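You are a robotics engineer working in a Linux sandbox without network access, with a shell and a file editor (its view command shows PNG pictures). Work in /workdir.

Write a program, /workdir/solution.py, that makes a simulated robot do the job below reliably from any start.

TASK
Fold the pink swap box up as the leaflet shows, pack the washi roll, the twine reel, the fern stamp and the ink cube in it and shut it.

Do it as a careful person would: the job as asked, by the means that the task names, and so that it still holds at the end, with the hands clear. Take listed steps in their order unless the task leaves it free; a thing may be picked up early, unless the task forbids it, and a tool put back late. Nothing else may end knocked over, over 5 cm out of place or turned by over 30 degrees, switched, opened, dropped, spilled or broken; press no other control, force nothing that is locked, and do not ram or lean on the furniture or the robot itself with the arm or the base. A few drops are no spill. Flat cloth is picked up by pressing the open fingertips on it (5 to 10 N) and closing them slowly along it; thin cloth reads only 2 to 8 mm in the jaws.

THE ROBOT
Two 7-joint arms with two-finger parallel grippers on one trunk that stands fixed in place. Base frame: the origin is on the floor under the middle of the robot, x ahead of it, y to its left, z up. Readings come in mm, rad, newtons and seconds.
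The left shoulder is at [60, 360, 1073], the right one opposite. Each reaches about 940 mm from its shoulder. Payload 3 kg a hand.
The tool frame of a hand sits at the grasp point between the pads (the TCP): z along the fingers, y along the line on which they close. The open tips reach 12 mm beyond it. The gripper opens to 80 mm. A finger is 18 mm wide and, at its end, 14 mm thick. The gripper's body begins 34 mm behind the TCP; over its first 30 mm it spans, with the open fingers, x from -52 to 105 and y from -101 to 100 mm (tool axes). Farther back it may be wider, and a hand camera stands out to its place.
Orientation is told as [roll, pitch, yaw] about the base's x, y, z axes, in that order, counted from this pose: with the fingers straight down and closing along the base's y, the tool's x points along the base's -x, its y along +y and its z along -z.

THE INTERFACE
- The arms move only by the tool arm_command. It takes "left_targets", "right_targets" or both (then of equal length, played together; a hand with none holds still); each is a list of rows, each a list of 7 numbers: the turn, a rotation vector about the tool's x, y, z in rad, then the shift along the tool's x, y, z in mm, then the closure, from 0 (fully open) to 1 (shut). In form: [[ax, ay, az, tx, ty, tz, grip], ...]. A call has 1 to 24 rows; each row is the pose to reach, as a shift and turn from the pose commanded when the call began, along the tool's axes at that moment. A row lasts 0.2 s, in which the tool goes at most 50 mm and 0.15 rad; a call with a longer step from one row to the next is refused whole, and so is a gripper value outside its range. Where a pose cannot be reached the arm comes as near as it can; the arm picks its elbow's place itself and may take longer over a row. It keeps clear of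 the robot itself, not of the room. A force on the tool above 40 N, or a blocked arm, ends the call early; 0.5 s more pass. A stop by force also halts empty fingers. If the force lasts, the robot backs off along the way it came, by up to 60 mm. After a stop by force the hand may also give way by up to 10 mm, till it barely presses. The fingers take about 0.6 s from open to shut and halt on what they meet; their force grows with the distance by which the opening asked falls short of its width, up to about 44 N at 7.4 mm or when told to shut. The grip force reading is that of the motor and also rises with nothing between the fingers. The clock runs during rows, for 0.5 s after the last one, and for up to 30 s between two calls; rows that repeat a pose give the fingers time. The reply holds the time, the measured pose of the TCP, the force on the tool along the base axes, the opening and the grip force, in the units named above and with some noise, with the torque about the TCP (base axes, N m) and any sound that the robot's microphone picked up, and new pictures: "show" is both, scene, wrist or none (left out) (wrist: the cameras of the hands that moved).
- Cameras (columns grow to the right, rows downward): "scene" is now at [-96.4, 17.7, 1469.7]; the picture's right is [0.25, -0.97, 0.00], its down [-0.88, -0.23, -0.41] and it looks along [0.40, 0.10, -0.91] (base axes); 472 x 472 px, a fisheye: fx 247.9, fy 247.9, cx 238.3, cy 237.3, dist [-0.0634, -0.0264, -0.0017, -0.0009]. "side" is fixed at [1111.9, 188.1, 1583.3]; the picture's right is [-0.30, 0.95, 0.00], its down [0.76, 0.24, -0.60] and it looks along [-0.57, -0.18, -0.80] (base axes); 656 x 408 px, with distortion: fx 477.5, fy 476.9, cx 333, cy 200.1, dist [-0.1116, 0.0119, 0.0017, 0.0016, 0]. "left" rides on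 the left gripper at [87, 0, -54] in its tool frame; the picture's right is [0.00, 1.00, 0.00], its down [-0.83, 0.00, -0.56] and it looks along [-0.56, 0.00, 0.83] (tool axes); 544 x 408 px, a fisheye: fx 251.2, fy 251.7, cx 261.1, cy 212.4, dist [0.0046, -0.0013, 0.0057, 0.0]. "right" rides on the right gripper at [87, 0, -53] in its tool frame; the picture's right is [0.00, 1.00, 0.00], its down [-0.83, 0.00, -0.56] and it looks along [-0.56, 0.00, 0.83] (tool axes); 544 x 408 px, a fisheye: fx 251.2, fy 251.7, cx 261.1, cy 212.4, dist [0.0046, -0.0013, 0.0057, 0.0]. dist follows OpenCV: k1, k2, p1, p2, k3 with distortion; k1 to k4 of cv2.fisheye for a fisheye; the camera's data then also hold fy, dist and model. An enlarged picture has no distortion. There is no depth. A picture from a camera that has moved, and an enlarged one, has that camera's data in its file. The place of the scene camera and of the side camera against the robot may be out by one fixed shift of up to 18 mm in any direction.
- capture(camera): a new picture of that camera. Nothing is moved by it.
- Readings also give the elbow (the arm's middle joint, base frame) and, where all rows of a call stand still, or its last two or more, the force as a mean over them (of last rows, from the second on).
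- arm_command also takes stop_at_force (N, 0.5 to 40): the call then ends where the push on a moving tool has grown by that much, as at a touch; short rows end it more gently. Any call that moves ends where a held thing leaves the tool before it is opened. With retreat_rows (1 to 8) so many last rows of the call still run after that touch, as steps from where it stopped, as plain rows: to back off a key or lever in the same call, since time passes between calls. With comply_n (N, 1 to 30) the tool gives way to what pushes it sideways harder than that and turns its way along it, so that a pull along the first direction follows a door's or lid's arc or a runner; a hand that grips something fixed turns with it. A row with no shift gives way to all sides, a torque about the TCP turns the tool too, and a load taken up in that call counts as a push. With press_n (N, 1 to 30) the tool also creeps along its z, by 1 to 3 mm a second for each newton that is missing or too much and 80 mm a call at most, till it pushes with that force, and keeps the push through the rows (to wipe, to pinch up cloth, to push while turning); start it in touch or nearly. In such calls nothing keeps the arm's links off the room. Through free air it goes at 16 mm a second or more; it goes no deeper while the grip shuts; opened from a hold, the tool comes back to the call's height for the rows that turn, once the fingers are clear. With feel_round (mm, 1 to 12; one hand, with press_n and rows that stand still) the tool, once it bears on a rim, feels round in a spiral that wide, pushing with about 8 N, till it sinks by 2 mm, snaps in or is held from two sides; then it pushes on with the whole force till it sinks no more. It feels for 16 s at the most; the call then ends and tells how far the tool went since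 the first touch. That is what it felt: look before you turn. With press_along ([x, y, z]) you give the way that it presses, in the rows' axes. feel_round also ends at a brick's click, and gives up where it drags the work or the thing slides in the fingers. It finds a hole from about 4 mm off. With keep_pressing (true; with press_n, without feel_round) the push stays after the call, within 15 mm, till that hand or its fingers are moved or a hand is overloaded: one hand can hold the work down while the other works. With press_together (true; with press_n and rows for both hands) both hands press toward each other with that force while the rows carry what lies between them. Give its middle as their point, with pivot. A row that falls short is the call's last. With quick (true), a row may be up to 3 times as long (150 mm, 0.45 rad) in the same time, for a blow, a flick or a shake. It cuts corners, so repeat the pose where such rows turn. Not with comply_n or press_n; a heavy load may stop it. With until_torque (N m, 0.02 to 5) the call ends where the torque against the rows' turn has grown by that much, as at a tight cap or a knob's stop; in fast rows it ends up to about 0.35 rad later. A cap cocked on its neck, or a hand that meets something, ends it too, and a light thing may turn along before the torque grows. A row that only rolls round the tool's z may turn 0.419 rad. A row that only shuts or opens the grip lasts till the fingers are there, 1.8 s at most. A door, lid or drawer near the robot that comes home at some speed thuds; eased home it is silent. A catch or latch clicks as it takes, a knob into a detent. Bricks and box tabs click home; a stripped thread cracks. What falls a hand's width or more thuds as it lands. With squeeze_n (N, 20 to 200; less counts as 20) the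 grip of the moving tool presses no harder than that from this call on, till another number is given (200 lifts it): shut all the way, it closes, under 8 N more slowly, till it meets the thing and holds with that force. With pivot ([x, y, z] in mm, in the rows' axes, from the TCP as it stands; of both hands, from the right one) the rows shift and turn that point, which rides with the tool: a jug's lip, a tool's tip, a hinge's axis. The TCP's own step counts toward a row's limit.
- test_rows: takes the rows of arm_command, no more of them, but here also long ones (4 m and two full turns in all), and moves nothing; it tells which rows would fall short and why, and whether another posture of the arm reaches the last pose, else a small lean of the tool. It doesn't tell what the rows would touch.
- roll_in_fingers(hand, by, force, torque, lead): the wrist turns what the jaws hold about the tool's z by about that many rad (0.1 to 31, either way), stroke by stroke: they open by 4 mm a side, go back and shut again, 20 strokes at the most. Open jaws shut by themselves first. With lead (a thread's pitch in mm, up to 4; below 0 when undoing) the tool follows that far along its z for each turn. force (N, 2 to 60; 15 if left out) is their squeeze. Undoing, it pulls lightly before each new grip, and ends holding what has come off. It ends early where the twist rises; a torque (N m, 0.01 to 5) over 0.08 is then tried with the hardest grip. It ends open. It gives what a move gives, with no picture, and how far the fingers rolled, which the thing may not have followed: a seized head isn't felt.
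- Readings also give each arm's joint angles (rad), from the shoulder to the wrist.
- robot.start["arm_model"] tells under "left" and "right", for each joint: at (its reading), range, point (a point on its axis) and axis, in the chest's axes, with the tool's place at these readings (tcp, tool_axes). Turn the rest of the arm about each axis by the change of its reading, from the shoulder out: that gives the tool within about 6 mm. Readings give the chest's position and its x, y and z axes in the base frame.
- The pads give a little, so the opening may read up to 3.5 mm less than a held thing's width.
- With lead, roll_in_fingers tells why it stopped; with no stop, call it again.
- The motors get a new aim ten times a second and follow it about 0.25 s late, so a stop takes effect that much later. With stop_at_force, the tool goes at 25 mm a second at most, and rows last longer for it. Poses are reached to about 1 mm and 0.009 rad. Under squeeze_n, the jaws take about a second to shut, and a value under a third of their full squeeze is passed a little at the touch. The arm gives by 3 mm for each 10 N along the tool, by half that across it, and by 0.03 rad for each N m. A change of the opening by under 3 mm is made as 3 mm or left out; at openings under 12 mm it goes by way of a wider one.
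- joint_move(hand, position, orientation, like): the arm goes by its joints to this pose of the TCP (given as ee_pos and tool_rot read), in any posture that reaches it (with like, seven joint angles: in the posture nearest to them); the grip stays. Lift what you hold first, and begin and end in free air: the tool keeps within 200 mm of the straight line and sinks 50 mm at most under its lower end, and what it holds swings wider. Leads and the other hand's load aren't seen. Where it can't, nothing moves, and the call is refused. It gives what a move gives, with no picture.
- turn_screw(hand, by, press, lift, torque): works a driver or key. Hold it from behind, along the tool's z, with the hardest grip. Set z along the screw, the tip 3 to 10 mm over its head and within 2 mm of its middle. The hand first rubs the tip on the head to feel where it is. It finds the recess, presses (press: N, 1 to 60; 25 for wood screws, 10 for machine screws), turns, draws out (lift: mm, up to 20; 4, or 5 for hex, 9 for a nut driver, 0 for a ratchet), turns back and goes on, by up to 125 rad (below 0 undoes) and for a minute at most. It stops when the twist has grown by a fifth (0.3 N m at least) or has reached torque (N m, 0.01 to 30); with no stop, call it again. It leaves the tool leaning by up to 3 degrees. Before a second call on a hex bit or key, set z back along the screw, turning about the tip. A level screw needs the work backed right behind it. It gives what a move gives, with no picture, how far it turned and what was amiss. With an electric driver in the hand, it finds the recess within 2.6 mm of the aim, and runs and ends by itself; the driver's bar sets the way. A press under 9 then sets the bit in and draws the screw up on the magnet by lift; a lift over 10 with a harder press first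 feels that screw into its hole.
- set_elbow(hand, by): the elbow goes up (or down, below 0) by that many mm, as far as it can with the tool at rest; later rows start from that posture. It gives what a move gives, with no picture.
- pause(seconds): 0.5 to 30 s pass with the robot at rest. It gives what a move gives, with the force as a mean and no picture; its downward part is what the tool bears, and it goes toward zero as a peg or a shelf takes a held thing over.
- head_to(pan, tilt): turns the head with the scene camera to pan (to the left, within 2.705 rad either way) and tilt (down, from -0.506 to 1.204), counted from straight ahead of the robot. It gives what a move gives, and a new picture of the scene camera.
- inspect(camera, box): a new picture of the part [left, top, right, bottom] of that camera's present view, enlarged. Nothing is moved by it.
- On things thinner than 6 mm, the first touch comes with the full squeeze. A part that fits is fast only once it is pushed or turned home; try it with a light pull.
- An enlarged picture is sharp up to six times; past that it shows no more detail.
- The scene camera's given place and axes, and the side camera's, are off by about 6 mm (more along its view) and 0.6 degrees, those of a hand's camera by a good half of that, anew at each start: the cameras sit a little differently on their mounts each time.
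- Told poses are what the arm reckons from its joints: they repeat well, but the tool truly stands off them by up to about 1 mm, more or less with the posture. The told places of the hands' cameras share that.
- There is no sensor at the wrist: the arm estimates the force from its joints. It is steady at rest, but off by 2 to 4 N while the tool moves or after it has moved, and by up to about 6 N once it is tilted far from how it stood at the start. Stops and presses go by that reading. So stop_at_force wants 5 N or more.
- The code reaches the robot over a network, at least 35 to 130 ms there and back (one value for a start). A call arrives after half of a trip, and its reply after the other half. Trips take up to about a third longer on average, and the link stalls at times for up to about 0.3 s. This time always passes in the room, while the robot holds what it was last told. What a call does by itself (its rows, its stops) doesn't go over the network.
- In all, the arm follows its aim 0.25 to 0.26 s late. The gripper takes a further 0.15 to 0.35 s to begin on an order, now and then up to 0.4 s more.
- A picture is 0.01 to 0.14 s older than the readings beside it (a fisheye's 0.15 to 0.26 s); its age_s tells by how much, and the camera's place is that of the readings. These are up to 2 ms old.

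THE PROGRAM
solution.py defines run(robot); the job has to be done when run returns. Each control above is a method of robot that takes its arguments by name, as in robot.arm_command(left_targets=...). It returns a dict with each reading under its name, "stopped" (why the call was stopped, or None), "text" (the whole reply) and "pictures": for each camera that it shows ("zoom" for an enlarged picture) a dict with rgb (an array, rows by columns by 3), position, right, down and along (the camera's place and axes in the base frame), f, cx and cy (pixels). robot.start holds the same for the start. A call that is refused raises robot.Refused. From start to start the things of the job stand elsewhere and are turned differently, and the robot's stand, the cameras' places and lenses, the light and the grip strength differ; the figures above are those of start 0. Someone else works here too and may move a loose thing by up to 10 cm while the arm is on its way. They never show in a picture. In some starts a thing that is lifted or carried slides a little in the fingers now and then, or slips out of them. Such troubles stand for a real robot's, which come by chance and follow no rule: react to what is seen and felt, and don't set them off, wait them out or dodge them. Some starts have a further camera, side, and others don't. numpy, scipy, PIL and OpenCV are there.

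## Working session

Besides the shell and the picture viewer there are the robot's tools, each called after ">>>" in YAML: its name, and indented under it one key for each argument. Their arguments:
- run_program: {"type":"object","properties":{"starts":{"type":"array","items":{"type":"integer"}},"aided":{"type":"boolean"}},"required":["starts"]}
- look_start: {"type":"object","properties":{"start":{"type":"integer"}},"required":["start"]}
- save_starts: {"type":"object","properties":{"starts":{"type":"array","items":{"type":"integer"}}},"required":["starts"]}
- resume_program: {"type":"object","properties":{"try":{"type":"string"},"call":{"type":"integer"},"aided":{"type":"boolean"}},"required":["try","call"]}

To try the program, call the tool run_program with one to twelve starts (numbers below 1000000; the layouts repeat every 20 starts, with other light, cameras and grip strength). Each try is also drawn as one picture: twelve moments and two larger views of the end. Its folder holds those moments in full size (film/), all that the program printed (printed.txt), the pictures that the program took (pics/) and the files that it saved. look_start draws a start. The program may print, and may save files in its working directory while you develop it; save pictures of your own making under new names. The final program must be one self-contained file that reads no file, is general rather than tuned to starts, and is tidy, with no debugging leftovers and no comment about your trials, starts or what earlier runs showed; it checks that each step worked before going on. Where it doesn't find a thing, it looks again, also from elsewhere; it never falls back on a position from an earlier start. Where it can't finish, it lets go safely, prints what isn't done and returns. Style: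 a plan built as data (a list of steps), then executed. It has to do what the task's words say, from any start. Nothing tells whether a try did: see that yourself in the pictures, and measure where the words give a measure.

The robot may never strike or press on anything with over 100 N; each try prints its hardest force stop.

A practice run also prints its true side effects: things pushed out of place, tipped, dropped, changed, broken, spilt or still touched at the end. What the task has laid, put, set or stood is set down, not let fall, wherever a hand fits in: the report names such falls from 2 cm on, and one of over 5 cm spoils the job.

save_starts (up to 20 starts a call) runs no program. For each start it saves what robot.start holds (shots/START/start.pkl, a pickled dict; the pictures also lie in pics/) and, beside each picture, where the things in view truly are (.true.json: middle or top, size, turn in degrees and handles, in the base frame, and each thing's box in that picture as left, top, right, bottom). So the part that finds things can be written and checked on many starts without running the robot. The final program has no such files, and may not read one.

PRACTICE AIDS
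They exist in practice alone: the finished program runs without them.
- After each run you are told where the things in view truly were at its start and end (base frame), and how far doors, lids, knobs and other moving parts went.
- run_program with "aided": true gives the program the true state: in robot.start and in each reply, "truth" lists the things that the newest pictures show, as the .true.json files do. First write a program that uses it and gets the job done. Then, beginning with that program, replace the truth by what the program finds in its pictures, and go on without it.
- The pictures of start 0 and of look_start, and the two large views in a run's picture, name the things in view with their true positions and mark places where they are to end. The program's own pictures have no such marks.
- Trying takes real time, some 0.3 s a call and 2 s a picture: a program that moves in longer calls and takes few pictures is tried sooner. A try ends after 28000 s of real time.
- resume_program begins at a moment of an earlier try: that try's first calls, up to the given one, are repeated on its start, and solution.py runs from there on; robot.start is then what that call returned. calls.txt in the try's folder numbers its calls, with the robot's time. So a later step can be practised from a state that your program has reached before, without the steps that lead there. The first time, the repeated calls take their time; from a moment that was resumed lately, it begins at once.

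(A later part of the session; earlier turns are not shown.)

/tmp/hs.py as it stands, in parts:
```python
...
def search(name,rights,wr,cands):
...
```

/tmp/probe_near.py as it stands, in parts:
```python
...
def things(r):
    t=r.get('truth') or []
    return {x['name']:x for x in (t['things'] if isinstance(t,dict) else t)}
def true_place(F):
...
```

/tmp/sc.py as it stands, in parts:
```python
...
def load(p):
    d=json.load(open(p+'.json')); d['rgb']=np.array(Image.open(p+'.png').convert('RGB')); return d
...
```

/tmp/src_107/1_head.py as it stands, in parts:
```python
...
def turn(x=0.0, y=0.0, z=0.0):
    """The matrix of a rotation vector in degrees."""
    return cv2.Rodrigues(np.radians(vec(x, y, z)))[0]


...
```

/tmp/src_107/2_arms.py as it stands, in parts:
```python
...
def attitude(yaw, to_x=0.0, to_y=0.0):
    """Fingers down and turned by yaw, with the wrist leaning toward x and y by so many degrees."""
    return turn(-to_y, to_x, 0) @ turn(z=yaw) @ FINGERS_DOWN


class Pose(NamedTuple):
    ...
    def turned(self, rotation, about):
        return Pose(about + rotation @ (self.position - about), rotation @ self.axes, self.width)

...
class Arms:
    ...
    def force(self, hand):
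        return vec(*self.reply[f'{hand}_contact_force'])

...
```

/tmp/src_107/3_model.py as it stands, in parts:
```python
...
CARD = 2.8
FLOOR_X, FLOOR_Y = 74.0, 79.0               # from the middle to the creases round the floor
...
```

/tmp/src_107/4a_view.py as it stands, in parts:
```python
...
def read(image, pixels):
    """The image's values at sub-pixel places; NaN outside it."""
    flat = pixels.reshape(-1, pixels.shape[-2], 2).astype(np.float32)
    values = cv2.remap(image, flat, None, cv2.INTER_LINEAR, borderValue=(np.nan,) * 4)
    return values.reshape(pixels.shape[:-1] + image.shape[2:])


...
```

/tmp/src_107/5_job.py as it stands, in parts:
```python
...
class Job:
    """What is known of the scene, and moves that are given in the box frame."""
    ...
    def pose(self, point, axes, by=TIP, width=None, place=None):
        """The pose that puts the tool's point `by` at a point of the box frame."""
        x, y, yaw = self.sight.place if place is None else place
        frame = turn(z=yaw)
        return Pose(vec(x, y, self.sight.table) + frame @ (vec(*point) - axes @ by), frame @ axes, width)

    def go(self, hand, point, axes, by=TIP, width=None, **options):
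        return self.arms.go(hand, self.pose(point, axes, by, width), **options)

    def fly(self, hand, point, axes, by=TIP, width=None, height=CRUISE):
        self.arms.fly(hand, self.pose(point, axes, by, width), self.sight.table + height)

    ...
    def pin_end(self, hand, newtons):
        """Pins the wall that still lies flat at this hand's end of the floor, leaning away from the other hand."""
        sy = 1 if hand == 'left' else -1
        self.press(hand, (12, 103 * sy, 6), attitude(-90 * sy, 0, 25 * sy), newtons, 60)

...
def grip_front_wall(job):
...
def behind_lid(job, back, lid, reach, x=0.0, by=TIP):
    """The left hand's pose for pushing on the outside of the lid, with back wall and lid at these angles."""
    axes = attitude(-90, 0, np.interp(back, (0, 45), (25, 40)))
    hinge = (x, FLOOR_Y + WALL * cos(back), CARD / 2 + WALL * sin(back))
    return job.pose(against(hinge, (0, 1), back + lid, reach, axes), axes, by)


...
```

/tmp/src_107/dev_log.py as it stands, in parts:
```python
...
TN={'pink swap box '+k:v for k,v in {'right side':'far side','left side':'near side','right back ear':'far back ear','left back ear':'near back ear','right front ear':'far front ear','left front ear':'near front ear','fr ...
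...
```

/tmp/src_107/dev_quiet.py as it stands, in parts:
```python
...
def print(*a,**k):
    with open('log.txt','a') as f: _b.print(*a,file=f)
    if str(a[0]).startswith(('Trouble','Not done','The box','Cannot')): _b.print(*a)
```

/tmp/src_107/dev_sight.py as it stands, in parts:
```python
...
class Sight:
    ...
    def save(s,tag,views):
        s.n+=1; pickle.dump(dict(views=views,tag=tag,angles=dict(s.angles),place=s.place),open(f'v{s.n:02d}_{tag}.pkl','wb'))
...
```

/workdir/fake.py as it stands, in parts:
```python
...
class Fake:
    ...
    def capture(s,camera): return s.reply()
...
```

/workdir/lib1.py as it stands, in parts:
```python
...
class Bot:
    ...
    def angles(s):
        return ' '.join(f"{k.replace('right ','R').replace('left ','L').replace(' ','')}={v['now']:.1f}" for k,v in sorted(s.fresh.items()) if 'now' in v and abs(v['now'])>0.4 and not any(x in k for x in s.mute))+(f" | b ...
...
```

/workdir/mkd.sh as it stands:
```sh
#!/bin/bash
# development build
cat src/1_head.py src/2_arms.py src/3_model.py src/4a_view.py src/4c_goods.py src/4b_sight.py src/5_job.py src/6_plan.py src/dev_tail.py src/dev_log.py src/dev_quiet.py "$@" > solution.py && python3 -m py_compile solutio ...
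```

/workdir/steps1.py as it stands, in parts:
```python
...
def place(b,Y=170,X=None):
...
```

View /workdir/my/f718968_a.png

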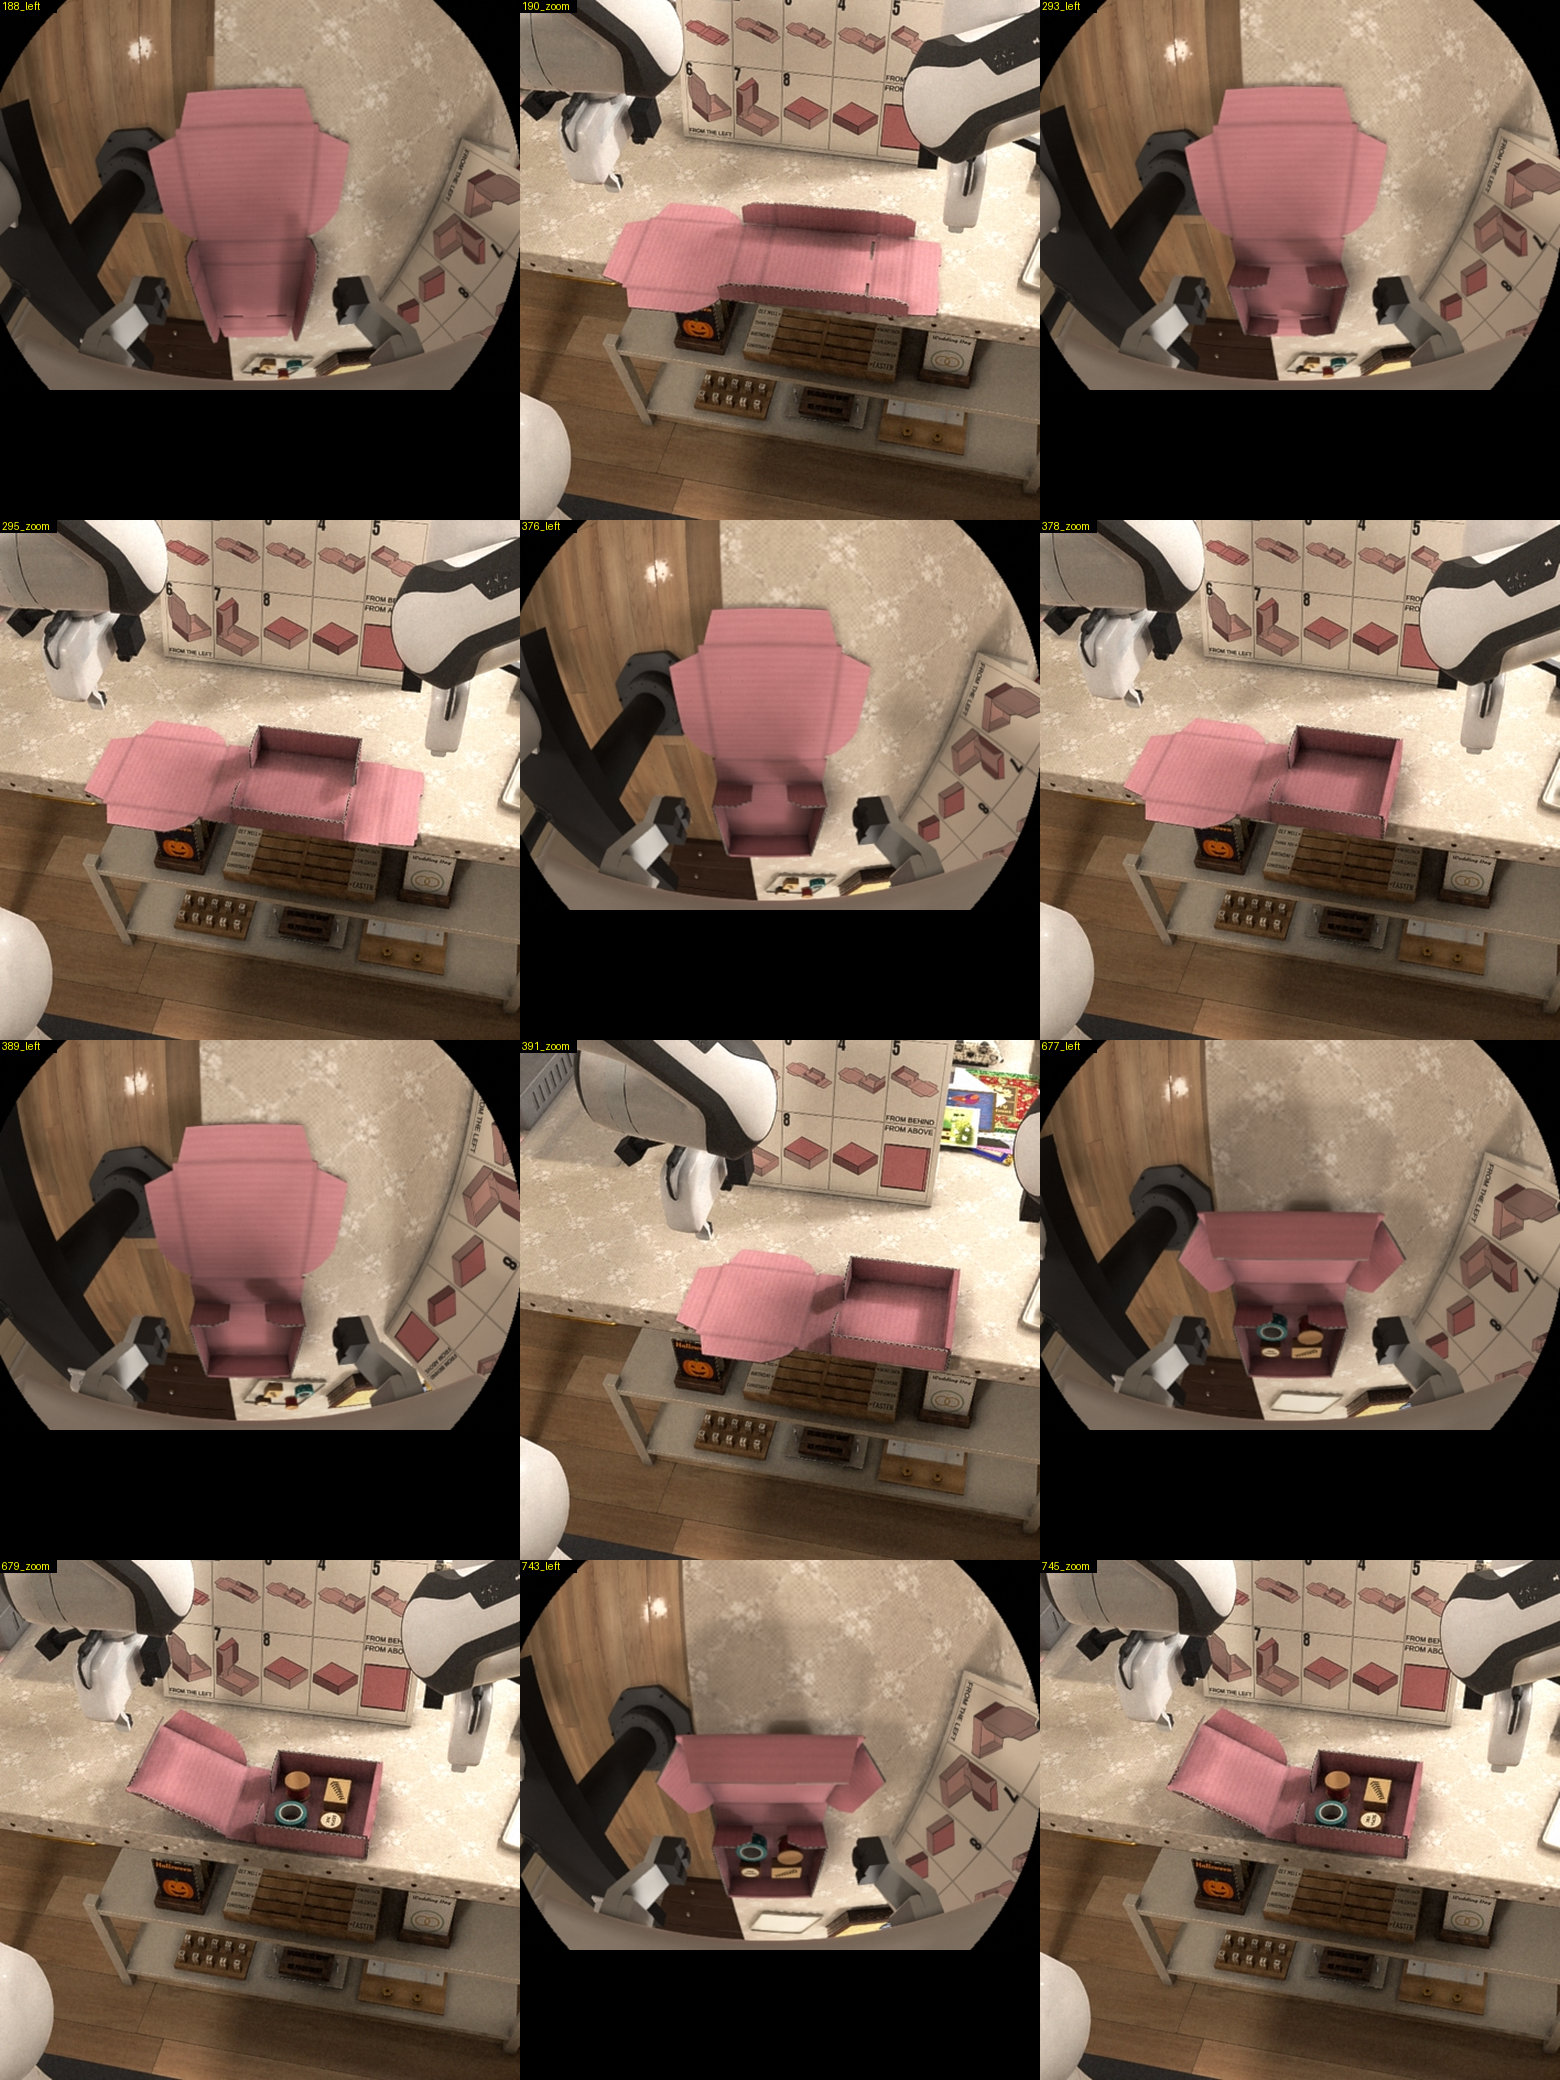

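```bash
cd /workdir && sed -n 345,373p runs/116_start718968/calls.txt | awk '{printf "%s@%s:%s ", $1,$2,$4}'; echo
cat > /tmp/dev_back.py <<'EOF'

def T(robot):
    F=things(robot.capture(camera='scene')); 
    return F,{TN[k]:v['now'] for k,v in F.items() if k in TN}
def allT(robot):
    F={}
    for c in ('scene','left','right'): F.update(things(robot.capture(camera=c)))
    return F,{TN[k]:v['now'] for k,v in F.items() if k in TN}
def show(job,tag,cams=('right',)):
    F={}
    for c in cams: F.update(things(job.arms.robot.capture(camera=c)))
    A={TN[k]:v['now'] for k,v in F.items() if k in TN}
    b=F.get('pink swap box')
    _b.print(tag,'L',job.arms.force('left'),'R',job.arms.force('right'),'box',b and (b['centre'],b['yaw'],b.get('tilt')),{k:round(v,1) for k,v in A.items() if k in('back wall','lid','far side','near side','far back ear','near back ear')})
def run(robot):
    job=Job(robot); s=job.sight
    F,A=allT(robot); _b.print(A); _b.print(F['pink swap box']); _b.print(F.get('pink swap box back wall')); _b.print(F.get('pink swap box right back ear')); _b.print(F.get('pink swap box left back ear'))
    s.place=true_place(F); s.table=759.8; s.angles.update(A); job.arms.clicks=2
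    arms, start = job.arms, attitude(-90, 0, 25)
    job.fly('left', (0, 330, 60), start, width=0)
    grip_front_wall(job)
    level = arms.aim['right']
    toe = job.pose((0, -FLOOR_Y - 1, 0), start, by=(0, 0, 0)).position
    arms.go('right', level.turned(turn(*turn(z=job.sight.place[2]) @ (8, 0, 0)), toe), swing=1.7, dwell=1)
    show(job,'tilted',('scene',))
    job.go('left', (0, 330, 7), start)
    job.go('left', (0, 299, 7), start, step=10)
    arms.go('right', level, swing=1.7, dwell=1)
    show(job,'level',('scene',))
    for a in (5,10,20,30,40,50,70,90):
        arms.go('left', behind_lid(job, a, 0, np.interp(a, (0, 20, 50), (167, 165, 130))), step=14, dwell=2)
        show(job,str(a),('scene','left'))
EOF
./mkd.sh /tmp/dev_back.py && echo built
```

```text
345@591.1:inspect 346@594.9:arm_command 347@596.1:arm_command 348@599.7:arm_command 349@600.9:arm_command 350@600.9:inspect 351@603.4:arm_command 352@605.6:arm_command 353@607.4:arm_command 354@608.5:arm_command 355@609.9:arm_command 356@611.6:arm_command 357@617.2:arm_command 358@620.0:arm_command 359@624.5:pause 360@629.7:arm_command 361@631.5:arm_command 362@633.0:arm_command 363@638.0:arm_command 364@640.2:arm_command 365@642.2:arm_command 366@644.0:arm_command 367@645.1:arm_command 368@648.7:arm_command 369@650.0:arm_command 370@651.2:joint_move 371@651.3:capture 372@651.4:capture 373@651.5:inspect 
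built
```

>>> resume_program:
  try: "116_start718968"
  call: 345
  aided: true

```text
start 718968: the program ran to its end; ended at 624 s after 39 calls; force stops 0; side effects: swap box front is still touched; swap box inner is still touched; swap box flap is still touched; picture: runs/117_start718968/film.png
truly, at the start (base frame, mm): pink swap box middle [650.0, 86.0, 761.0], turned -2.0 degrees; washi roll middle [677.0, -186.0, 774.0], turned -105.0 degrees; pink swap box inside top [650.0, 88.0, 763.0], turned -2.0 degrees; twine reel middle [657.0, -263.0, 779.0], turned -105.0 degrees; fern stamp middle [600.0, -166.0, 775.0], turned -101.0 degrees; ink cube middle [580.0, -243.0, 774.0], turned -110.0 degrees; pink swap box back wall middle [654.0, 187.0, 761.0], turned to -0.0 degrees (shut 90.0, open 0.0); pink swap box left back ear middle [559.0, 190.0, 761.0], turned to 0.0 degrees (shut 90.0, open 0.0); pink swap box right back ear middle [749.0, 183.0, 761.0], turned to 0.0 degrees (shut 90.0, open 0.0); pink swap box left side middle [555.0, 90.0, 761.0], turned to 0.0 degrees (shut 90.0, open 0.0); box leaflet middle [865.0, 250.0, 883.0], turned -90.0 degrees; pink swap box right side middle [746.0, 83.0, 761.0], turned to 0.0 degrees (shut 90.0, open 0.0); pink swap box lid middle [658.0, 283.0, 761.0], turned to 0.0 degrees (shut 90.0, open 0.0); pink swap box left lid wing middle [572.0, 289.0, 761.0], turned to 0.0 degrees (shut 90.0, open 0.0); pink swap box right lid wing middle [744.0, 282.0, 761.0], turned to 0.0 degrees (shut 90.0, open 0.0); pink swap box front wall middle [646.0, -14.0, 761.0], turned to -0.0 degrees (shut 90.0, open 0.0)
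truly, at the end (base frame, mm): pink swap box middle [542.0, 63.0, 762.0], turned 1.0 degrees; washi roll middle [677.0, -186.0, 774.0], turned -105.0 degrees; pink swap box inside top [542.0, 65.0, 763.0], turned 1.0 degrees; twine reel middle [657.0, -263.0, 779.0], turned -105.0 degrees; fern stamp middle [600.0, -166.0, 775.0], turned -101.0 degrees; ink cube middle [580.0, -243.0, 774.0], turned -110.0 degrees; pink swap box wall top middle [544.0, -13.0, 805.0], turned to 88.9 degrees (shut 90.0, open 0.0); pink swap box inner wall middle [543.0, -10.0, 783.0], turned to 91.7 degrees (shut 90.0, open 0.0); pink swap box front wall middle [544.0, -16.0, 783.0], turned to 89.5 degrees (shut 90.0, open 0.0); pink swap box lid flap middle [541.0, 139.0, 935.0], turned to -0.3 degrees (shut 90.0, open 0.0); pink swap box left front ear middle [496.0, -14.0, 783.0], turned to 89.6 degrees (shut 90.0, open 0.0); pink swap box right front ear middle [591.0, -12.0, 783.0], turned to 89.6 degrees (shut 90.0, open 0.0); pink swap box lid middle [540.0, 163.0, 848.0], turned to 85.4 degrees (shut 90.0, open 0.0); pink swap box left side middle [468.0, 62.0, 783.0], turned to 89.2 degrees (shut 90.0, open 0.0); pink swap box right side middle [616.0, 64.0, 783.0], turned to 89.2 degrees (shut 90.0, open 0.0); pink swap box left lid wing middle [455.0, 161.0, 850.0], turned to 0.0 degrees (shut 90.0, open 0.0)
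truly, parts that move: pink swap box back wall turns from 90 (shut) to 0 (open) degrees: -0 at the start, -1 to 0.9 on the way, 0 at the end; pink swap box left back ear turns from 90 (shut) to 0 (open) degrees: 0 at the start, -10.9 to 151.7 on the way, 88.8 at the end; pink swap box right back ear turns from 90 (shut) to 0 (open) degrees: 0 at the start, -11.7 to 152.2 on the way, 88.8 at the end; pink swap box left side turns from 90 (shut) to 0 (open) degrees: 0 at the start, 0 to 139.6 on the way, 89.2 at the end; pink swap box right side turns from 90 (shut) to 0 (open) degrees: 0 at the start, 0 to 140 on the way, 89.2 at the end; pink swap box lid turns from 90 (shut) to 0 (open) degrees: 0 at the start, -0.4 to 85.4 on the way, 85.4 at the end; pink swap box left lid wing turns from 90 (shut) to 0 (open) degrees: 0 at the start, 0 to 0 on the way, 0 at the end; pink swap box right lid wing turns from 90 (shut) to 0 (open) degrees: 0 at the start, 0 to 0.4 on the way, 0.4 at the end
{'wall top': 89.0, 'lid': -0.0, 'tuck': 0.0, 'front wall': 89.3, 'inner wall': 90.1, 'near front ear': 89.5, 'far front ear': 89.5, 'far wing': 0.4, 'near wing': 0.0}
{'name': 'pink swap box', 'centre': [542.0, 62.0, 762.0], 'size': [148.0, 158.0, 3.0], 'yaw': 1.0, 'tilt': 0, 'foot_top_z': [760.0, 763.0]}
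None
None
None
tilted L [ 0.  -0.6 -0.6] R [ 1.1 -1.2  1.2] box ([542.0, 62.0, 772.0], 1.0, 7) {'near side': 89.2, 'far side': 89.2, 'lid': -0.4, 'near back ear': 88.8}
level L [1.2 1.2 0.4] R [ 0.7 -2.7  0.6] box ([542.0, 63.0, 762.0], 1.0, 0) {'near side': 89.2, 'lid': 5.7, 'far side': 89.2}
5 L [ 1.7  2.3 -0.3] R [-0.2 -3.7  0.4] box ([542.0, 62.0, 762.0], 1.0, 0) {'near side': 89.2, 'lid': 7.2, 'far side': 89.2}
10 L [ 0.4 -0.3 -2.4] R [ 1.9 -0.6 -0.3] box ([542.0, 63.0, 762.0], 1.0, 0) {'lid': 8.3, 'near side': 89.2, 'far side': 89.2}
20 L [-0.1  0.7 -1.6] R [ 1.4 -2.9  0.8] box ([542.0, 63.0, 763.0], 1.0, 1) {'lid': 11.5, 'near side': 89.2, 'far side': 89.2}
30 L [-0.7  3.3 -0.3] R [ 2.  -2.6  0.8] box ([542.0, 63.0, 762.0], 1.0, 0) {'lid': 20.9, 'near side': 89.2, 'far side': 89.2}
40 L [ 1.   0.3 -0.9] R [ 0.2 -1.6  0.8] box ([542.0, 63.0, 762.0], 1.0, 0) {'lid': 35.9, 'near side': 89.2, 'far side': 89.2}
50 L [-0.5  2.  -1.5] R [ 0.3 -1.2  0. ] box ([542.0, 63.0, 763.0], 1.0, 1) {'lid': 41.3, 'near side': 89.2, 'far side': 89.2}
70 L [ 0.8  1.2 -1.2] R [ 0.5 -2.3  0.8] box ([542.0, 63.0, 763.0], 1.0, 1) {'lid': 61.8, 'near side': 89.2, 'far side': 89.2}
90 L [ 0.4  1.4 -1. ] R [-0.6 -2.   1.2] box ([542.0, 63.0, 762.0], 1.0, 0) {'lid': 85.4, 'near side': 89.2, 'far side': 89.2}
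```

```bash
cd /workdir && python3 - <<'EOF'
import glob,pickle,re
import numpy as np
rows=[]
for run in sorted(glob.glob('runs/0[6-9]*')+glob.glob('runs/1*')):
    try: log=open(run+'/log.txt').read()
    except: continue
    m=re.search(r'raise the back wall\n(?:.*\n){0,3}?\s+v(\d+) .*back_wall',log)
    if not m: continue
    v=int(m.group(1))
    def T(v):
        f=glob.glob(f'{run}/v{v:02d}_box.pkl')
        if not f: return {}
        d=pickle.load(open(f[0],'rb')); return d['T'],d['angles']
    try:
        a,_=T(v-1); b,e=T(v)
    except Exception as ex: continue
    g=lambda d,k: '%5.1f'%d[k] if k in d else '   - '
    print(run[5:],'before',*[g(a,k) for k in('far back ear','near back ear','far side','near side')],'after',*[g(b,k) for k in('far back ear','near back ear','back wall','lid')],'seen',g(e,'back wall'),g(e,'lid'))
EOF
```

```text
060_start125 before  85.9    -     -     -  after  85.9    -     -    0.0 seen   1.2  -1.6
060_start127 before  88.7    -     -     -  after    -     -     -    0.0 seen   0.9  -1.3
060_start134 before    -     -     -     -  after    -     -     -    0.0 seen   0.7  -1.0
060_start166 before  88.8    -     -     -  after  88.7    -     -   -0.0 seen   1.2  -1.4
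065_start128 before    -     -     -     -  after    -     -     -    0.0 seen   0.9  -1.3
068_start132 before    -     -     -     -  after    -     -   -0.0  -0.0 seen   0.7  -1.1
068_start136 before    -     -     -     -  after    -     -     -    0.0 seen   1.2  -1.6
068_start137 before    -     -     -     -  after    -     -   -0.0   0.0 seen   0.7  -1.1
068_start138 before    -     -     -     -  after    -     -     -   -0.0 seen   0.3  -0.6
068_start139 before    -     -     -     -  after    -     -     -    0.0 seen   1.3  -1.8
068_start140 before    -     -     -     -  after    -     -    0.0  -0.0 seen   1.3  -1.9
068_start149 before  88.6    -     -     -  after    -     -     -    0.0 seen   0.9  -1.4
068_start151 before  86.9    -     -     -  after    -     -     -   -0.0 seen   1.6  -2.1
080_start1007 before    -     -     -     -  after    -     -     -     -  seen   1.1  -1.5
080_start108268 before    -     -     -     -  after    -     -     -     -  seen   1.0  -1.7
080_start42642 before    -     -     -     -  after    -     -     -     -  seen   0.8  -1.1
096_start465505 before  86.6    -     -     -  after  86.6    -     -   -0.0 seen   1.5  -2.0
096_start498868 before    -     -     -     -  after    -     -     -   -0.0 seen   1.1  -1.4
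```

```bash
cd /workdir && python3 - <<'EOF'
from PIL import Image,ImageDraw
import glob
fs=['runs/116_start718968/pics/389_left.png','runs/116_start718968/pics/391_zoom.png']
# same moment of a good run
import re
for run in ['runs/116_start630000']:
    print(sorted(x.split('/')[-1] for x in glob.glob(run+'/pics/3*_left.png')))
print(sorted(x.split('/')[-1] for x in glob.glob('runs/117_start718968/pics/*.png')))
EOF
```

```text
['313_left.png', '339_left.png', '379_left.png', '398_left.png']
['392_zoom.png', '393_scene.png', '394_left.png', '395_right.png', '403_scene.png', '407_scene.png', '409_scene.png', '410_left.png', '412_scene.png', '413_left.png', '415_scene.png', '416_left.png', '418_scene.png', '419_left.png', '421_scene.png', '422_left.png', '424_scene.png', '425_left.png', '427_scene.png', '428_left.png', '430_scene.png', '431_left.png']
```

```bash
cd /workdir && for r in runs/068_* runs/060_* runs/080_* runs/096_*; do [ -f $r/log.txt ] && { echo -n "${r:5}: "; sed -n '/raise the back wall/,/fold the far wing/p' $r/log.txt | grep -o "back_wall.*" | tr '\n' '|'; echo; }; done; grep -h "fold the back ears" -A4 runs/068_start149/log.txt
```

```text
068_start132: back_wall=1(-0) lid=-1(-0)|back_wall=6(6) lid=6(6)|
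068_start136: back_wall=1 lid=-2(0) far_front_ear=80(90)|back_wall=7 lid=6(6) far_front_ear=80(90)|
068_start137: back_wall=1(-0) lid=-1(0)|back_wall=5(6) lid=7(6)|
068_start138: back_wall=0 lid=-1(-0)|back_wall=7 lid=5(6)|
068_start139: back_wall=1 lid=-2(0)|back_wall=6 lid=7(6)|
068_start140: back_wall=1(0) lid=-2(-0)|back_wall=7(6) lid=5(6)|
068_start149: back_wall=1 lid=-1(0)|back_wall=7 lid=5(6)|
068_start151: back_wall=2 lid=-2(-0)|back_wall=6 lid=5(6)|
060_start125: back_wall=1 lid=-2(0)|back_wall=7 lid=5(6)|
060_start127: back_wall=1 lid=-1(0)|back_wall=6 lid=6(6)|
060_start134: back_wall=1 lid=-1(0)|back_wall=7 lid=5(6)|
060_start166: back_wall=1 lid=-1(-0)|back_wall=7 lid=5(6)|
080_start1007: back_wall=1 lid=-1|back_wall=7 lid=5|
080_start108268: back_wall=1 lid=-2|back_wall=7 lid=5|
080_start42642: back_wall=1 lid=-1|back_wall=6 lid=6|
096_start465505: back_wall=2 lid=-2(-0) far_front_ear=81(90)|back_wall=8 lid=4(6) far_front_ear=81(90)|
096_start498868: back_wall=1 lid=-1(-0) far_front_ear=77(90)|back_wall=7 lid=4(6) far_front_ear=77(90)|
291 fold the back ears in
291 bring the back ears within reach
   v9 [475.3 170.7   0.8] [ 0.3 -2.3  0.1] fit 0.96 1s 
   v10 [475.3 171.1   0.8] [ 0.6 -1.9 -0.3] fit 0.96 4s far_side=72 near_side=72 far_back_ear=91 near_back_ear=93
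377 square the sides
```

```bash
cd /workdir && python3 - <<'EOF'
from PIL import Image,ImageDraw
fs=[('runs/116_start718968/pics/389_left.png',(150,220,390,400)),('runs/116_start630000/pics/379_left.png',(150,220,390,400)),('runs/117_start718968/pics/419_left.png',(130,100,400,303)),('runs/117_start718968/pics/431_left.png',(100,60,440,315))]
M=Image.new('RGB',(1440,1080))
for i,(f,b) in enumerate(fs):
    im=Image.open(f).convert('RGB').crop(b).resize((720,540),Image.LANCZOS); ImageDraw.Draw(im).text((3,3),f,fill=(255,255,0)); M.paste(im,(i%2*720,i//2*540))
M.save('my/f718968_b.png')
EOF
```

```text
(no output)
```

View /workdir/my/f718968_b.png

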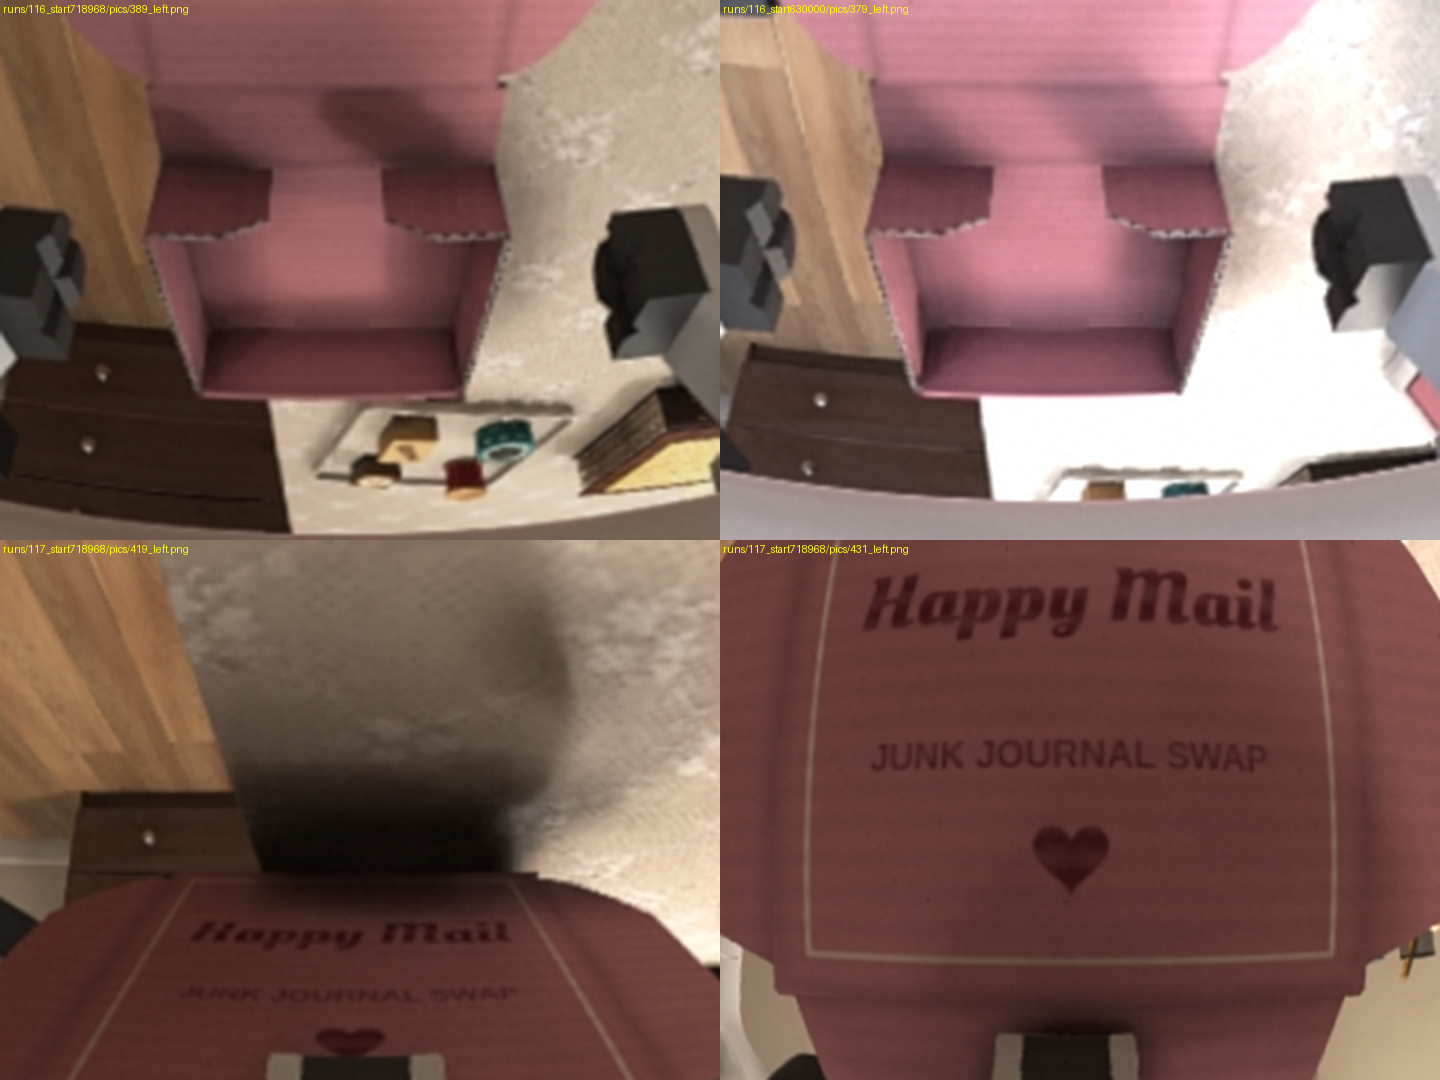

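```bash
cd /workdir && python3 - <<'EOF'
s=open('/tmp/dev_back.py').read()
s=s.replace("""    job.fly('left', (0, 330, 60), start, width=0)
    grip_front_wall(job)
    level = arms.aim['right']
""","""    job.pin_end('left', 20)
    grip_front_wall(job)
    level = arms.aim['right']
    heel = job.pose((0, FLOOR_Y, CARD / 2), start, by=(0, 0, 0)).position
    def tipped(a): return level.turned(turn(*turn(z=job.sight.place[2]) @ (-a, 0, 0)), heel)
    for a in (0,3,6,10,15,20,25,15,5,0):
        arms.go('right', tipped(a), step=10, swing=3, dwell=2)
        show(job,'tip %d'%a,('scene','left'))
    job.fly('left', (0, 330, 60), start, width=0)
""")
open('/tmp/dev_back2.py','w').write(s)
EOF
./mkd.sh /tmp/dev_back2.py && echo built
```

```text
built
```

>>> resume_program:
  try: "116_start718968"
  call: 345
  aided: true

```text
start 718968: the program crashed; ended at 617 s after 28 calls; force stops 0; side effects: swap box front is still touched; swap box inner is still touched; swap box back is still touched; picture: runs/118_start718968/film.png
truly, at the start (base frame, mm): pink swap box middle [650.0, 86.0, 761.0], turned -2.0 degrees; washi roll middle [677.0, -186.0, 774.0], turned -105.0 degrees; pink swap box inside top [650.0, 88.0, 763.0], turned -2.0 degrees; twine reel middle [657.0, -263.0, 779.0], turned -105.0 degrees; fern stamp middle [600.0, -166.0, 775.0], turned -101.0 degrees; ink cube middle [580.0, -243.0, 774.0], turned -110.0 degrees; pink swap box back wall middle [654.0, 187.0, 761.0], turned to -0.0 degrees (shut 90.0, open 0.0); pink swap box left back ear middle [559.0, 190.0, 761.0], turned to 0.0 degrees (shut 90.0, open 0.0); pink swap box right back ear middle [749.0, 183.0, 761.0], turned to 0.0 degrees (shut 90.0,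 open 0.0); pink swap box left side middle [555.0, 90.0, 761.0], turned to 0.0 degrees (shut 90.0, open 0.0); box leaflet middle [865.0, 250.0, 883.0], turned -90.0 degrees; pink swap box right side middle [746.0, 83.0, 761.0], turned to 0.0 degrees (shut 90.0, open 0.0); pink swap box lid middle [658.0, 283.0, 761.0], turned to 0.0 degrees (shut 90.0, open 0.0); pink swap box left lid wing middle [572.0, 289.0, 761.0], turned to 0.0 degrees (shut 90.0, open 0.0); pink swap box right lid wing middle [744.0, 282.0, 761.0], turned to 0.0 degrees (shut 90.0, open 0.0); pink swap box front wall middle [646.0, -14.0, 761.0], turned to -0.0 degrees (shut 90.0, open 0.0)
truly, at the end (base frame, mm): pink swap box middle [543.0, 66.0, 785.0], turned 1.0 degrees; washi roll middle [677.0, -186.0, 774.0], turned -105.0 degrees; pink swap box inside top [543.0, 68.0, 786.0], turned 1.0 degrees; twine reel middle [657.0, -263.0, 779.0], turned -105.0 degrees; fern stamp middle [600.0, -166.0, 775.0], turned -101.0 degrees; ink cube middle [580.0, -243.0, 774.0], turned -110.0 degrees; pink swap box wall top middle [544.0, 7.0, 849.0], turned to 90.0 degrees (shut 90.0, open 0.0); pink swap box inner wall middle [544.0, 3.0, 828.0], turned to 90.6 degrees (shut 90.0, open 0.0); pink swap box front wall middle [544.0, -3.0, 830.0], turned to 89.9 degrees (shut 90.0, open 0.0); pink swap box back wall middle [541.0, 163.0, 761.0], turned to 17.5 degrees (shut 90.0, open 0.0); pink swap box right back ear middle [591.0, 146.0, 783.0], turned to 88.7 degrees (shut 90.0, open 0.0); pink swap box left front ear middle [497.0, -1.0, 829.0], turned to 89.6 degrees (shut 90.0, open 0.0); pink swap box right front ear middle [591.0, 1.0, 829.0], turned to 89.6 degrees (shut 90.0, open 0.0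); pink swap box left back ear middle [492.0, 144.0, 783.0], turned to 88.8 degrees (shut 90.0, open 0.0); pink swap box lid middle [540.0, 259.0, 762.0], turned to 0.1 degrees (shut 90.0, open 0.0); pink swap box left side middle [468.0, 71.0, 806.0], turned to 89.2 degrees (shut 90.0, open 0.0)
truly, parts that move: pink swap box back wall turns from 90 (shut) to 0 (open) degrees: -0 at the start, -0 to 17.5 on the way, 17.5 at the end; pink swap box left back ear turns from 90 (shut) to 0 (open) degrees: 0 at the start, 0 to 88.9 on the way, 88.8 at the end; pink swap box right back ear turns from 90 (shut) to 0 (open) degrees: 0 at the start, 0 to 88.8 on the way, 88.7 at the end; pink swap box left side turns from 90 (shut) to 0 (open) degrees: 0 at the start, 0 to 89.2 on the way, 89.2 at the end; pink swap box right side turns from 90 (shut) to 0 (open) degrees: 0 at the start, 0 to 89.2 on the way, 89.2 at the end; pink swap box lid turns from 90 (shut) to 0 (open) degrees: 0 at the start, 0 to 0.1 on the way, 0.1 at the end; pink swap box left lid wing turns from 90 (shut) to 0 (open) degrees: 0 at the start, 0 to 0 on the way, 0 at the end; pink swap box right lid wing turns from 90 (shut) to 0 (open) degrees: 0 at the start, 0 to 0.4 on the way, 0.4 at the end
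{'wall top': 89.0, 'lid': -0.0, 'tuck': 0.0, 'front wall': 89.3, 'inner wall': 90.1, 'far wing': 0.4, 'near wing': 0.0, 'back wall': 0.0, 'far back ear': 88.8}
{'name': 'pink swap box', 'centre': [542.0, 62.0, 762.0], 'size': [148.0, 158.0, 3.0], 'yaw': 1.0, 'tilt': 0, 'foot_top_z': [760.0, 763.0]}
{'name': 'pink swap box back wall', 'centre': [541.0, 163.0, 762.0], 'moves': 'turns', 'axis': [1.0, 0.01, 0.0], 'pivot': [541.0, 141.0, 762.0], 'now': 0.0, 'shut_open': [90.0, 0.0]}
{'name': 'pink swap box right back ear', 'centre': [591.0, 139.0, 783.0], 'handles': [[573.0, 139.0, 779.0]], 'moves': 'turns', 'axis': [0.01, 0.0, 1.0], 'pivot': [616.0, 139.0, 784.0], 'now': 88.8, 'shut_open': [90.0, 0.0]}
None
tip 0 L [-2.3  0.5 20. ] R [ 1.8 -3.7  2. ] box ([543.0, 62.0, 762.0], 1.0, 0) {'back wall': 0.2, 'far back ear': 88.8, 'near back ear': 88.9, 'lid': 0.1, 'near side': 89.2, 'far side': 89.2}
tip 3 L [-2.2  0.6 19.8] R [ 1.3 -4.   0.6] box ([543.0, 62.0, 766.0], 1.0, 3) {'back wall': 3.3, 'far back ear': 88.8, 'near back ear': 88.9, 'lid': 0.1, 'near side': 89.2, 'far side': 89.2}
tip 6 L [-2.1  0.7 19.7] R [ 0.7 -3.9  0.7] box ([543.0, 63.0, 770.0], 1.0, 6) {'back wall': 6.1, 'far back ear': 88.8, 'near back ear': 88.9, 'lid': 0.1, 'near side': 89.2, 'far side': 89.2}
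tip 10 L [-1.9  0.4 19.6] R [ 0.9 -4.4  0.7] box ([543.0, 63.0, 775.0], 1.0, 10) {'back wall': 9.8, 'far back ear': 88.8, 'near back ear': 88.9, 'lid': 0.1, 'near side': 89.2, 'far side': 89.2}
tip 15 L [-2.   0.5 19.6] R [-1.4 -3.6  0.4] box ([543.0, 65.0, 782.0], 1.0, 15) {'back wall': 14.9, 'far back ear': 88.8, 'near back ear': 88.8, 'lid': 0.1, 'near side': 89.2, 'far side': 89.2}
Traceback (most recent call last):
  File "solution.py", line 2065, in run
    arms.go('right', tipped(a), step=10, swing=3, dwell=2)
    ~~~~~~~^^^^^^^^^^^^^^^^^^^^^^^^^^^^^^^^^^^^^^^^^^^^^^^
  File "solution.py", line 196, in go
    return self.move({hand: poses}, **options)
           ~~~~~~~~~^^^^^^^^^^^^^^^^^^^^^^^^^^
  File "solution.py", line 1936, in move
    try: return _move(self,paths,*a,**k)
                ~~~~~^^^^^^^^^^^^^^^^^^^
  File "solution.py", line 185, in move
    raise Trouble('a pose is out of reach')
<run_path>.Trouble: a pose is out of reach
```

```bash
cd /workdir && sed -i 's/for a in (0,3,6,10,15,20,25,15,5,0):/for a in (6,12,6,0):/; s/_b.print(F\[.pink swap box.\]); _b.print.*$//' /tmp/dev_back2.py && ./mkd.sh /tmp/dev_back2.py && echo built; tail -25 /tmp/dev_back2.py | head -8
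```

```text
built
    _b.print(tag,'L',job.arms.force('left'),'R',job.arms.force('right'),'box',b and (b['centre'],b['yaw'],b.get('tilt')),{k:round(v,1) for k,v in A.items() if k in('back wall','lid','far side','near side','far back ear','near back ear')})
def run(robot):
    job=Job(robot); s=job.sight
    F,A=allT(robot); _b.print(A); 
    s.place=true_place(F); s.table=759.8; s.angles.update(A); job.arms.clicks=2
    arms, start = job.arms, attitude(-90, 0, 25)
    job.pin_end('left', 20)
    grip_front_wall(job)
```

>>> resume_program:
  try: "116_start718968"
  call: 345
  aided: true

```text
start 718968: the program ran to its end; ended at 640 s after 57 calls; force stops 0; side effects: swap box front is still touched; swap box inner is still touched; swap box flap is still touched; picture: runs/119_start718968/film.png
truly, at the start (base frame, mm): pink swap box middle [650.0, 86.0, 761.0], turned -2.0 degrees; washi roll middle [677.0, -186.0, 774.0], turned -105.0 degrees; pink swap box inside top [650.0, 88.0, 763.0], turned -2.0 degrees; twine reel middle [657.0, -263.0, 779.0], turned -105.0 degrees; fern stamp middle [600.0, -166.0, 775.0], turned -101.0 degrees; ink cube middle [580.0, -243.0, 774.0], turned -110.0 degrees; pink swap box back wall middle [654.0, 187.0, 761.0], turned to -0.0 degrees (shut 90.0, open 0.0); pink swap box left back ear middle [559.0, 190.0, 761.0], turned to 0.0 degrees (shut 90.0, open 0.0); pink swap box right back ear middle [749.0, 183.0, 761.0], turned to 0.0 degrees (shut 90.0, open 0.0); pink swap box left side middle [555.0, 90.0, 761.0], turned to 0.0 degrees (shut 90.0, open 0.0); box leaflet middle [865.0, 250.0, 883.0], turned -90.0 degrees; pink swap box right side middle [746.0, 83.0, 761.0], turned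 to 0.0 degrees (shut 90.0, open 0.0); pink swap box lid middle [658.0, 283.0, 761.0], turned to 0.0 degrees (shut 90.0, open 0.0); pink swap box left lid wing middle [572.0, 289.0, 761.0], turned to 0.0 degrees (shut 90.0, open 0.0); pink swap box right lid wing middle [744.0, 282.0, 761.0], turned to 0.0 degrees (shut 90.0, open 0.0); pink swap box front wall middle [646.0, -14.0, 761.0], turned to -0.0 degrees (shut 90.0, open 0.0)
truly, at the end (base frame, mm): pink swap box middle [542.0, 63.0, 762.0], turned 1.0 degrees; washi roll middle [677.0, -186.0, 774.0], turned -105.0 degrees; pink swap box inside top [542.0, 65.0, 763.0], turned 1.0 degrees; twine reel middle [657.0, -263.0, 779.0], turned -105.0 degrees; fern stamp middle [600.0, -166.0, 775.0], turned -101.0 degrees; ink cube middle [580.0, -243.0, 774.0], turned -110.0 degrees; pink swap box wall top middle [544.0, -13.0, 805.0], turned to 88.9 degrees (shut 90.0, open 0.0); pink swap box inner wall middle [544.0, -10.0, 783.0], turned to 91.7 degrees (shut 90.0, open 0.0); pink swap box front wall middle [544.0, -16.0, 783.0], turned to 89.6 degrees (shut 90.0, open 0.0); pink swap box lid flap middle [540.0, 139.0, 937.0], turned to -0.3 degrees (shut 90.0, open 0.0); pink swap box right front ear middle [591.0, -12.0, 783.0], turned to 89.6 degrees (shut 90.0, open 0.0); pink swap box lid middle [540.0, 163.0, 849.0], turned to 83.3 degrees (shut 90.0, open 0.0); pink swap box left side middle [468.0, 61.0, 783.0], turned to 89.2 degrees (shut 90.0, open 0.0); pink swap box right side middle [616.0, 65.0, 783.0], turned to 89.2 degrees (shut 90.0, open 0.0); pink swap box right lid wing middle [626.0, 164.0, 852.0], turned to 0.4 degrees (shut 90.0, open 0.0); pink swap box left lid wing middle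 [454.0, 160.0, 852.0], turned to 0.0 degrees (shut 90.0, open 0.0)
truly, parts that move: pink swap box back wall turns from 90 (shut) to 0 (open) degrees: -0 at the start, -0 to 11.8 on the way, -0 at the end; pink swap box left back ear turns from 90 (shut) to 0 (open) degrees: 0 at the start, 0 to 88.9 on the way, 88.9 at the end; pink swap box right back ear turns from 90 (shut) to 0 (open) degrees: 0 at the start, 0 to 88.8 on the way, 88.8 at the end; pink swap box left side turns from 90 (shut) to 0 (open) degrees: 0 at the start, 0 to 89.2 on the way, 89.2 at the end; pink swap box right side turns from 90 (shut) to 0 (open) degrees: 0 at the start, 0 to 89.2 on the way, 89.2 at the end; pink swap box lid turns from 90 (shut) to 0 (open) degrees: 0 at the start, -0.4 to 83.3 on the way, 83.3 at the end; pink swap box left lid wing turns from 90 (shut) to 0 (open) degrees: 0 at the start, 0 to 0 on the way, 0 at the end; pink swap box right lid wing turns from 90 (shut) to 0 (open) degrees: 0 at the start, 0 to 0.4 on the way, 0.4 at the end
{'wall top': 89.0, 'lid': -0.0, 'tuck': 0.0, 'front wall': 89.3, 'inner wall': 90.1, 'far wing': 0.4, 'near wing': 0.0, 'back wall': 0.0, 'far back ear': 88.8}
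tip 6 L [-2.   0.4 19.9] R [ 1.4 -4.   1.5] box ([543.0, 63.0, 770.0], 1.0, 6) {'back wall': 5.9, 'far back ear': 88.8, 'near back ear': 88.9, 'lid': 0.0, 'near side': 89.2, 'far side': 89.2}
tip 12 L [-1.9  0.2 19.8] R [-0.6 -2.3  0.3] box ([543.0, 64.0, 778.0], 1.0, 12) {'back wall': 11.8, 'far back ear': 88.8, 'near back ear': 88.9, 'lid': 0.0, 'near side': 89.2, 'far side': 89.2}
tip 6 L [-2.3  0.3 20.3] R [ 0.5 -4.7  1.4] box ([543.0, 63.0, 769.0], 1.0, 6) {'back wall': 5.8, 'far back ear': 88.8, 'near back ear': 88.9, 'lid': 0.0, 'near side': 89.2, 'far side': 89.2}
tip 0 L [-2.4  0.5 20.3] R [ 1.5 -3.1  1.8] box ([543.0, 62.0, 761.0], 1.0, 0) {'back wall': -0.0, 'far back ear': 88.8, 'near back ear': 88.9, 'lid': 0.0, 'near side': 89.2, 'far side': 89.2}
tilted L [ 0.8 -0.3  0. ] R [ 1.2 -1.1  2.3] box ([543.0, 62.0, 772.0], 1.0, 7) {'near side': 89.2, 'far side': 89.2, 'lid': -0.4, 'near back ear': 88.9, 'far back ear': 88.8}
level L [-0.2  1.8 -0.3] R [ 1.5 -2.5  4.8] box ([543.0, 63.0, 762.0], 1.0, 0) {'near side': 89.2, 'far side': 89.2, 'lid': 5.2, 'near back ear': 88.9}
5 L [ 0.5  4.1 -1.1] R [ 0.3 -4.6  4.8] box ([542.0, 62.0, 762.0], 1.0, 0) {'near side': 89.2, 'lid': 7.1, 'far side': 89.2, 'near back ear': 88.9}
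10 L [ 0.5  1.2 -2.3] R [-0.5 -3.7  6.9] box ([542.0, 63.0, 762.0], 1.0, 0) {'lid': 8.4, 'near side': 89.2, 'far side': 89.2, 'near back ear': 88.9}
20 L [ 0.2 -0.1 -1.9] R [-0.7 -2.6  6.5] box ([542.0, 63.0, 763.0], 1.0, 1) {'lid': 11.7, 'near side': 89.2, 'far side': 89.2, 'near back ear': 88.9}
30 L [ 0.8  1.2 -0.7] R [-0.7 -3.4  6.3] box ([542.0, 63.0, 762.0], 1.0, 1) {'lid': 19.0, 'near side': 89.2, 'far side': 89.2, 'near back ear': 88.9}
40 L [0.5 1.8 0.3] R [ 0.  -2.7  4. ] box ([542.0, 63.0, 762.0], 1.0, 0) {'lid': 34.8, 'near side': 89.2, 'far side': 89.2, 'near back ear': 88.9}
50 L [ 0.2  0.3 -1. ] R [-0.1 -1.6  3.7] box ([542.0, 63.0, 763.0], 1.0, 1) {'lid': 41.2, 'near side': 89.2, 'far side': 89.2, 'near back ear': 88.9}
70 L [-0.1  2.2 -1. ] R [ 1.8 -0.7  2.6] box ([542.0, 63.0, 763.0], 1.0, 1) {'lid': 58.8, 'near side': 89.2, 'far side': 89.2, 'near back ear': 88.9}
90 L [-0.8  1.3 -0.3] R [ 0.6 -2.1  3.2] box ([542.0, 63.0, 762.0], 1.0, 0) {'lid': 83.3, 'near side': 89.2, 'far side': 89.2, 'near back ear': 88.9}
```

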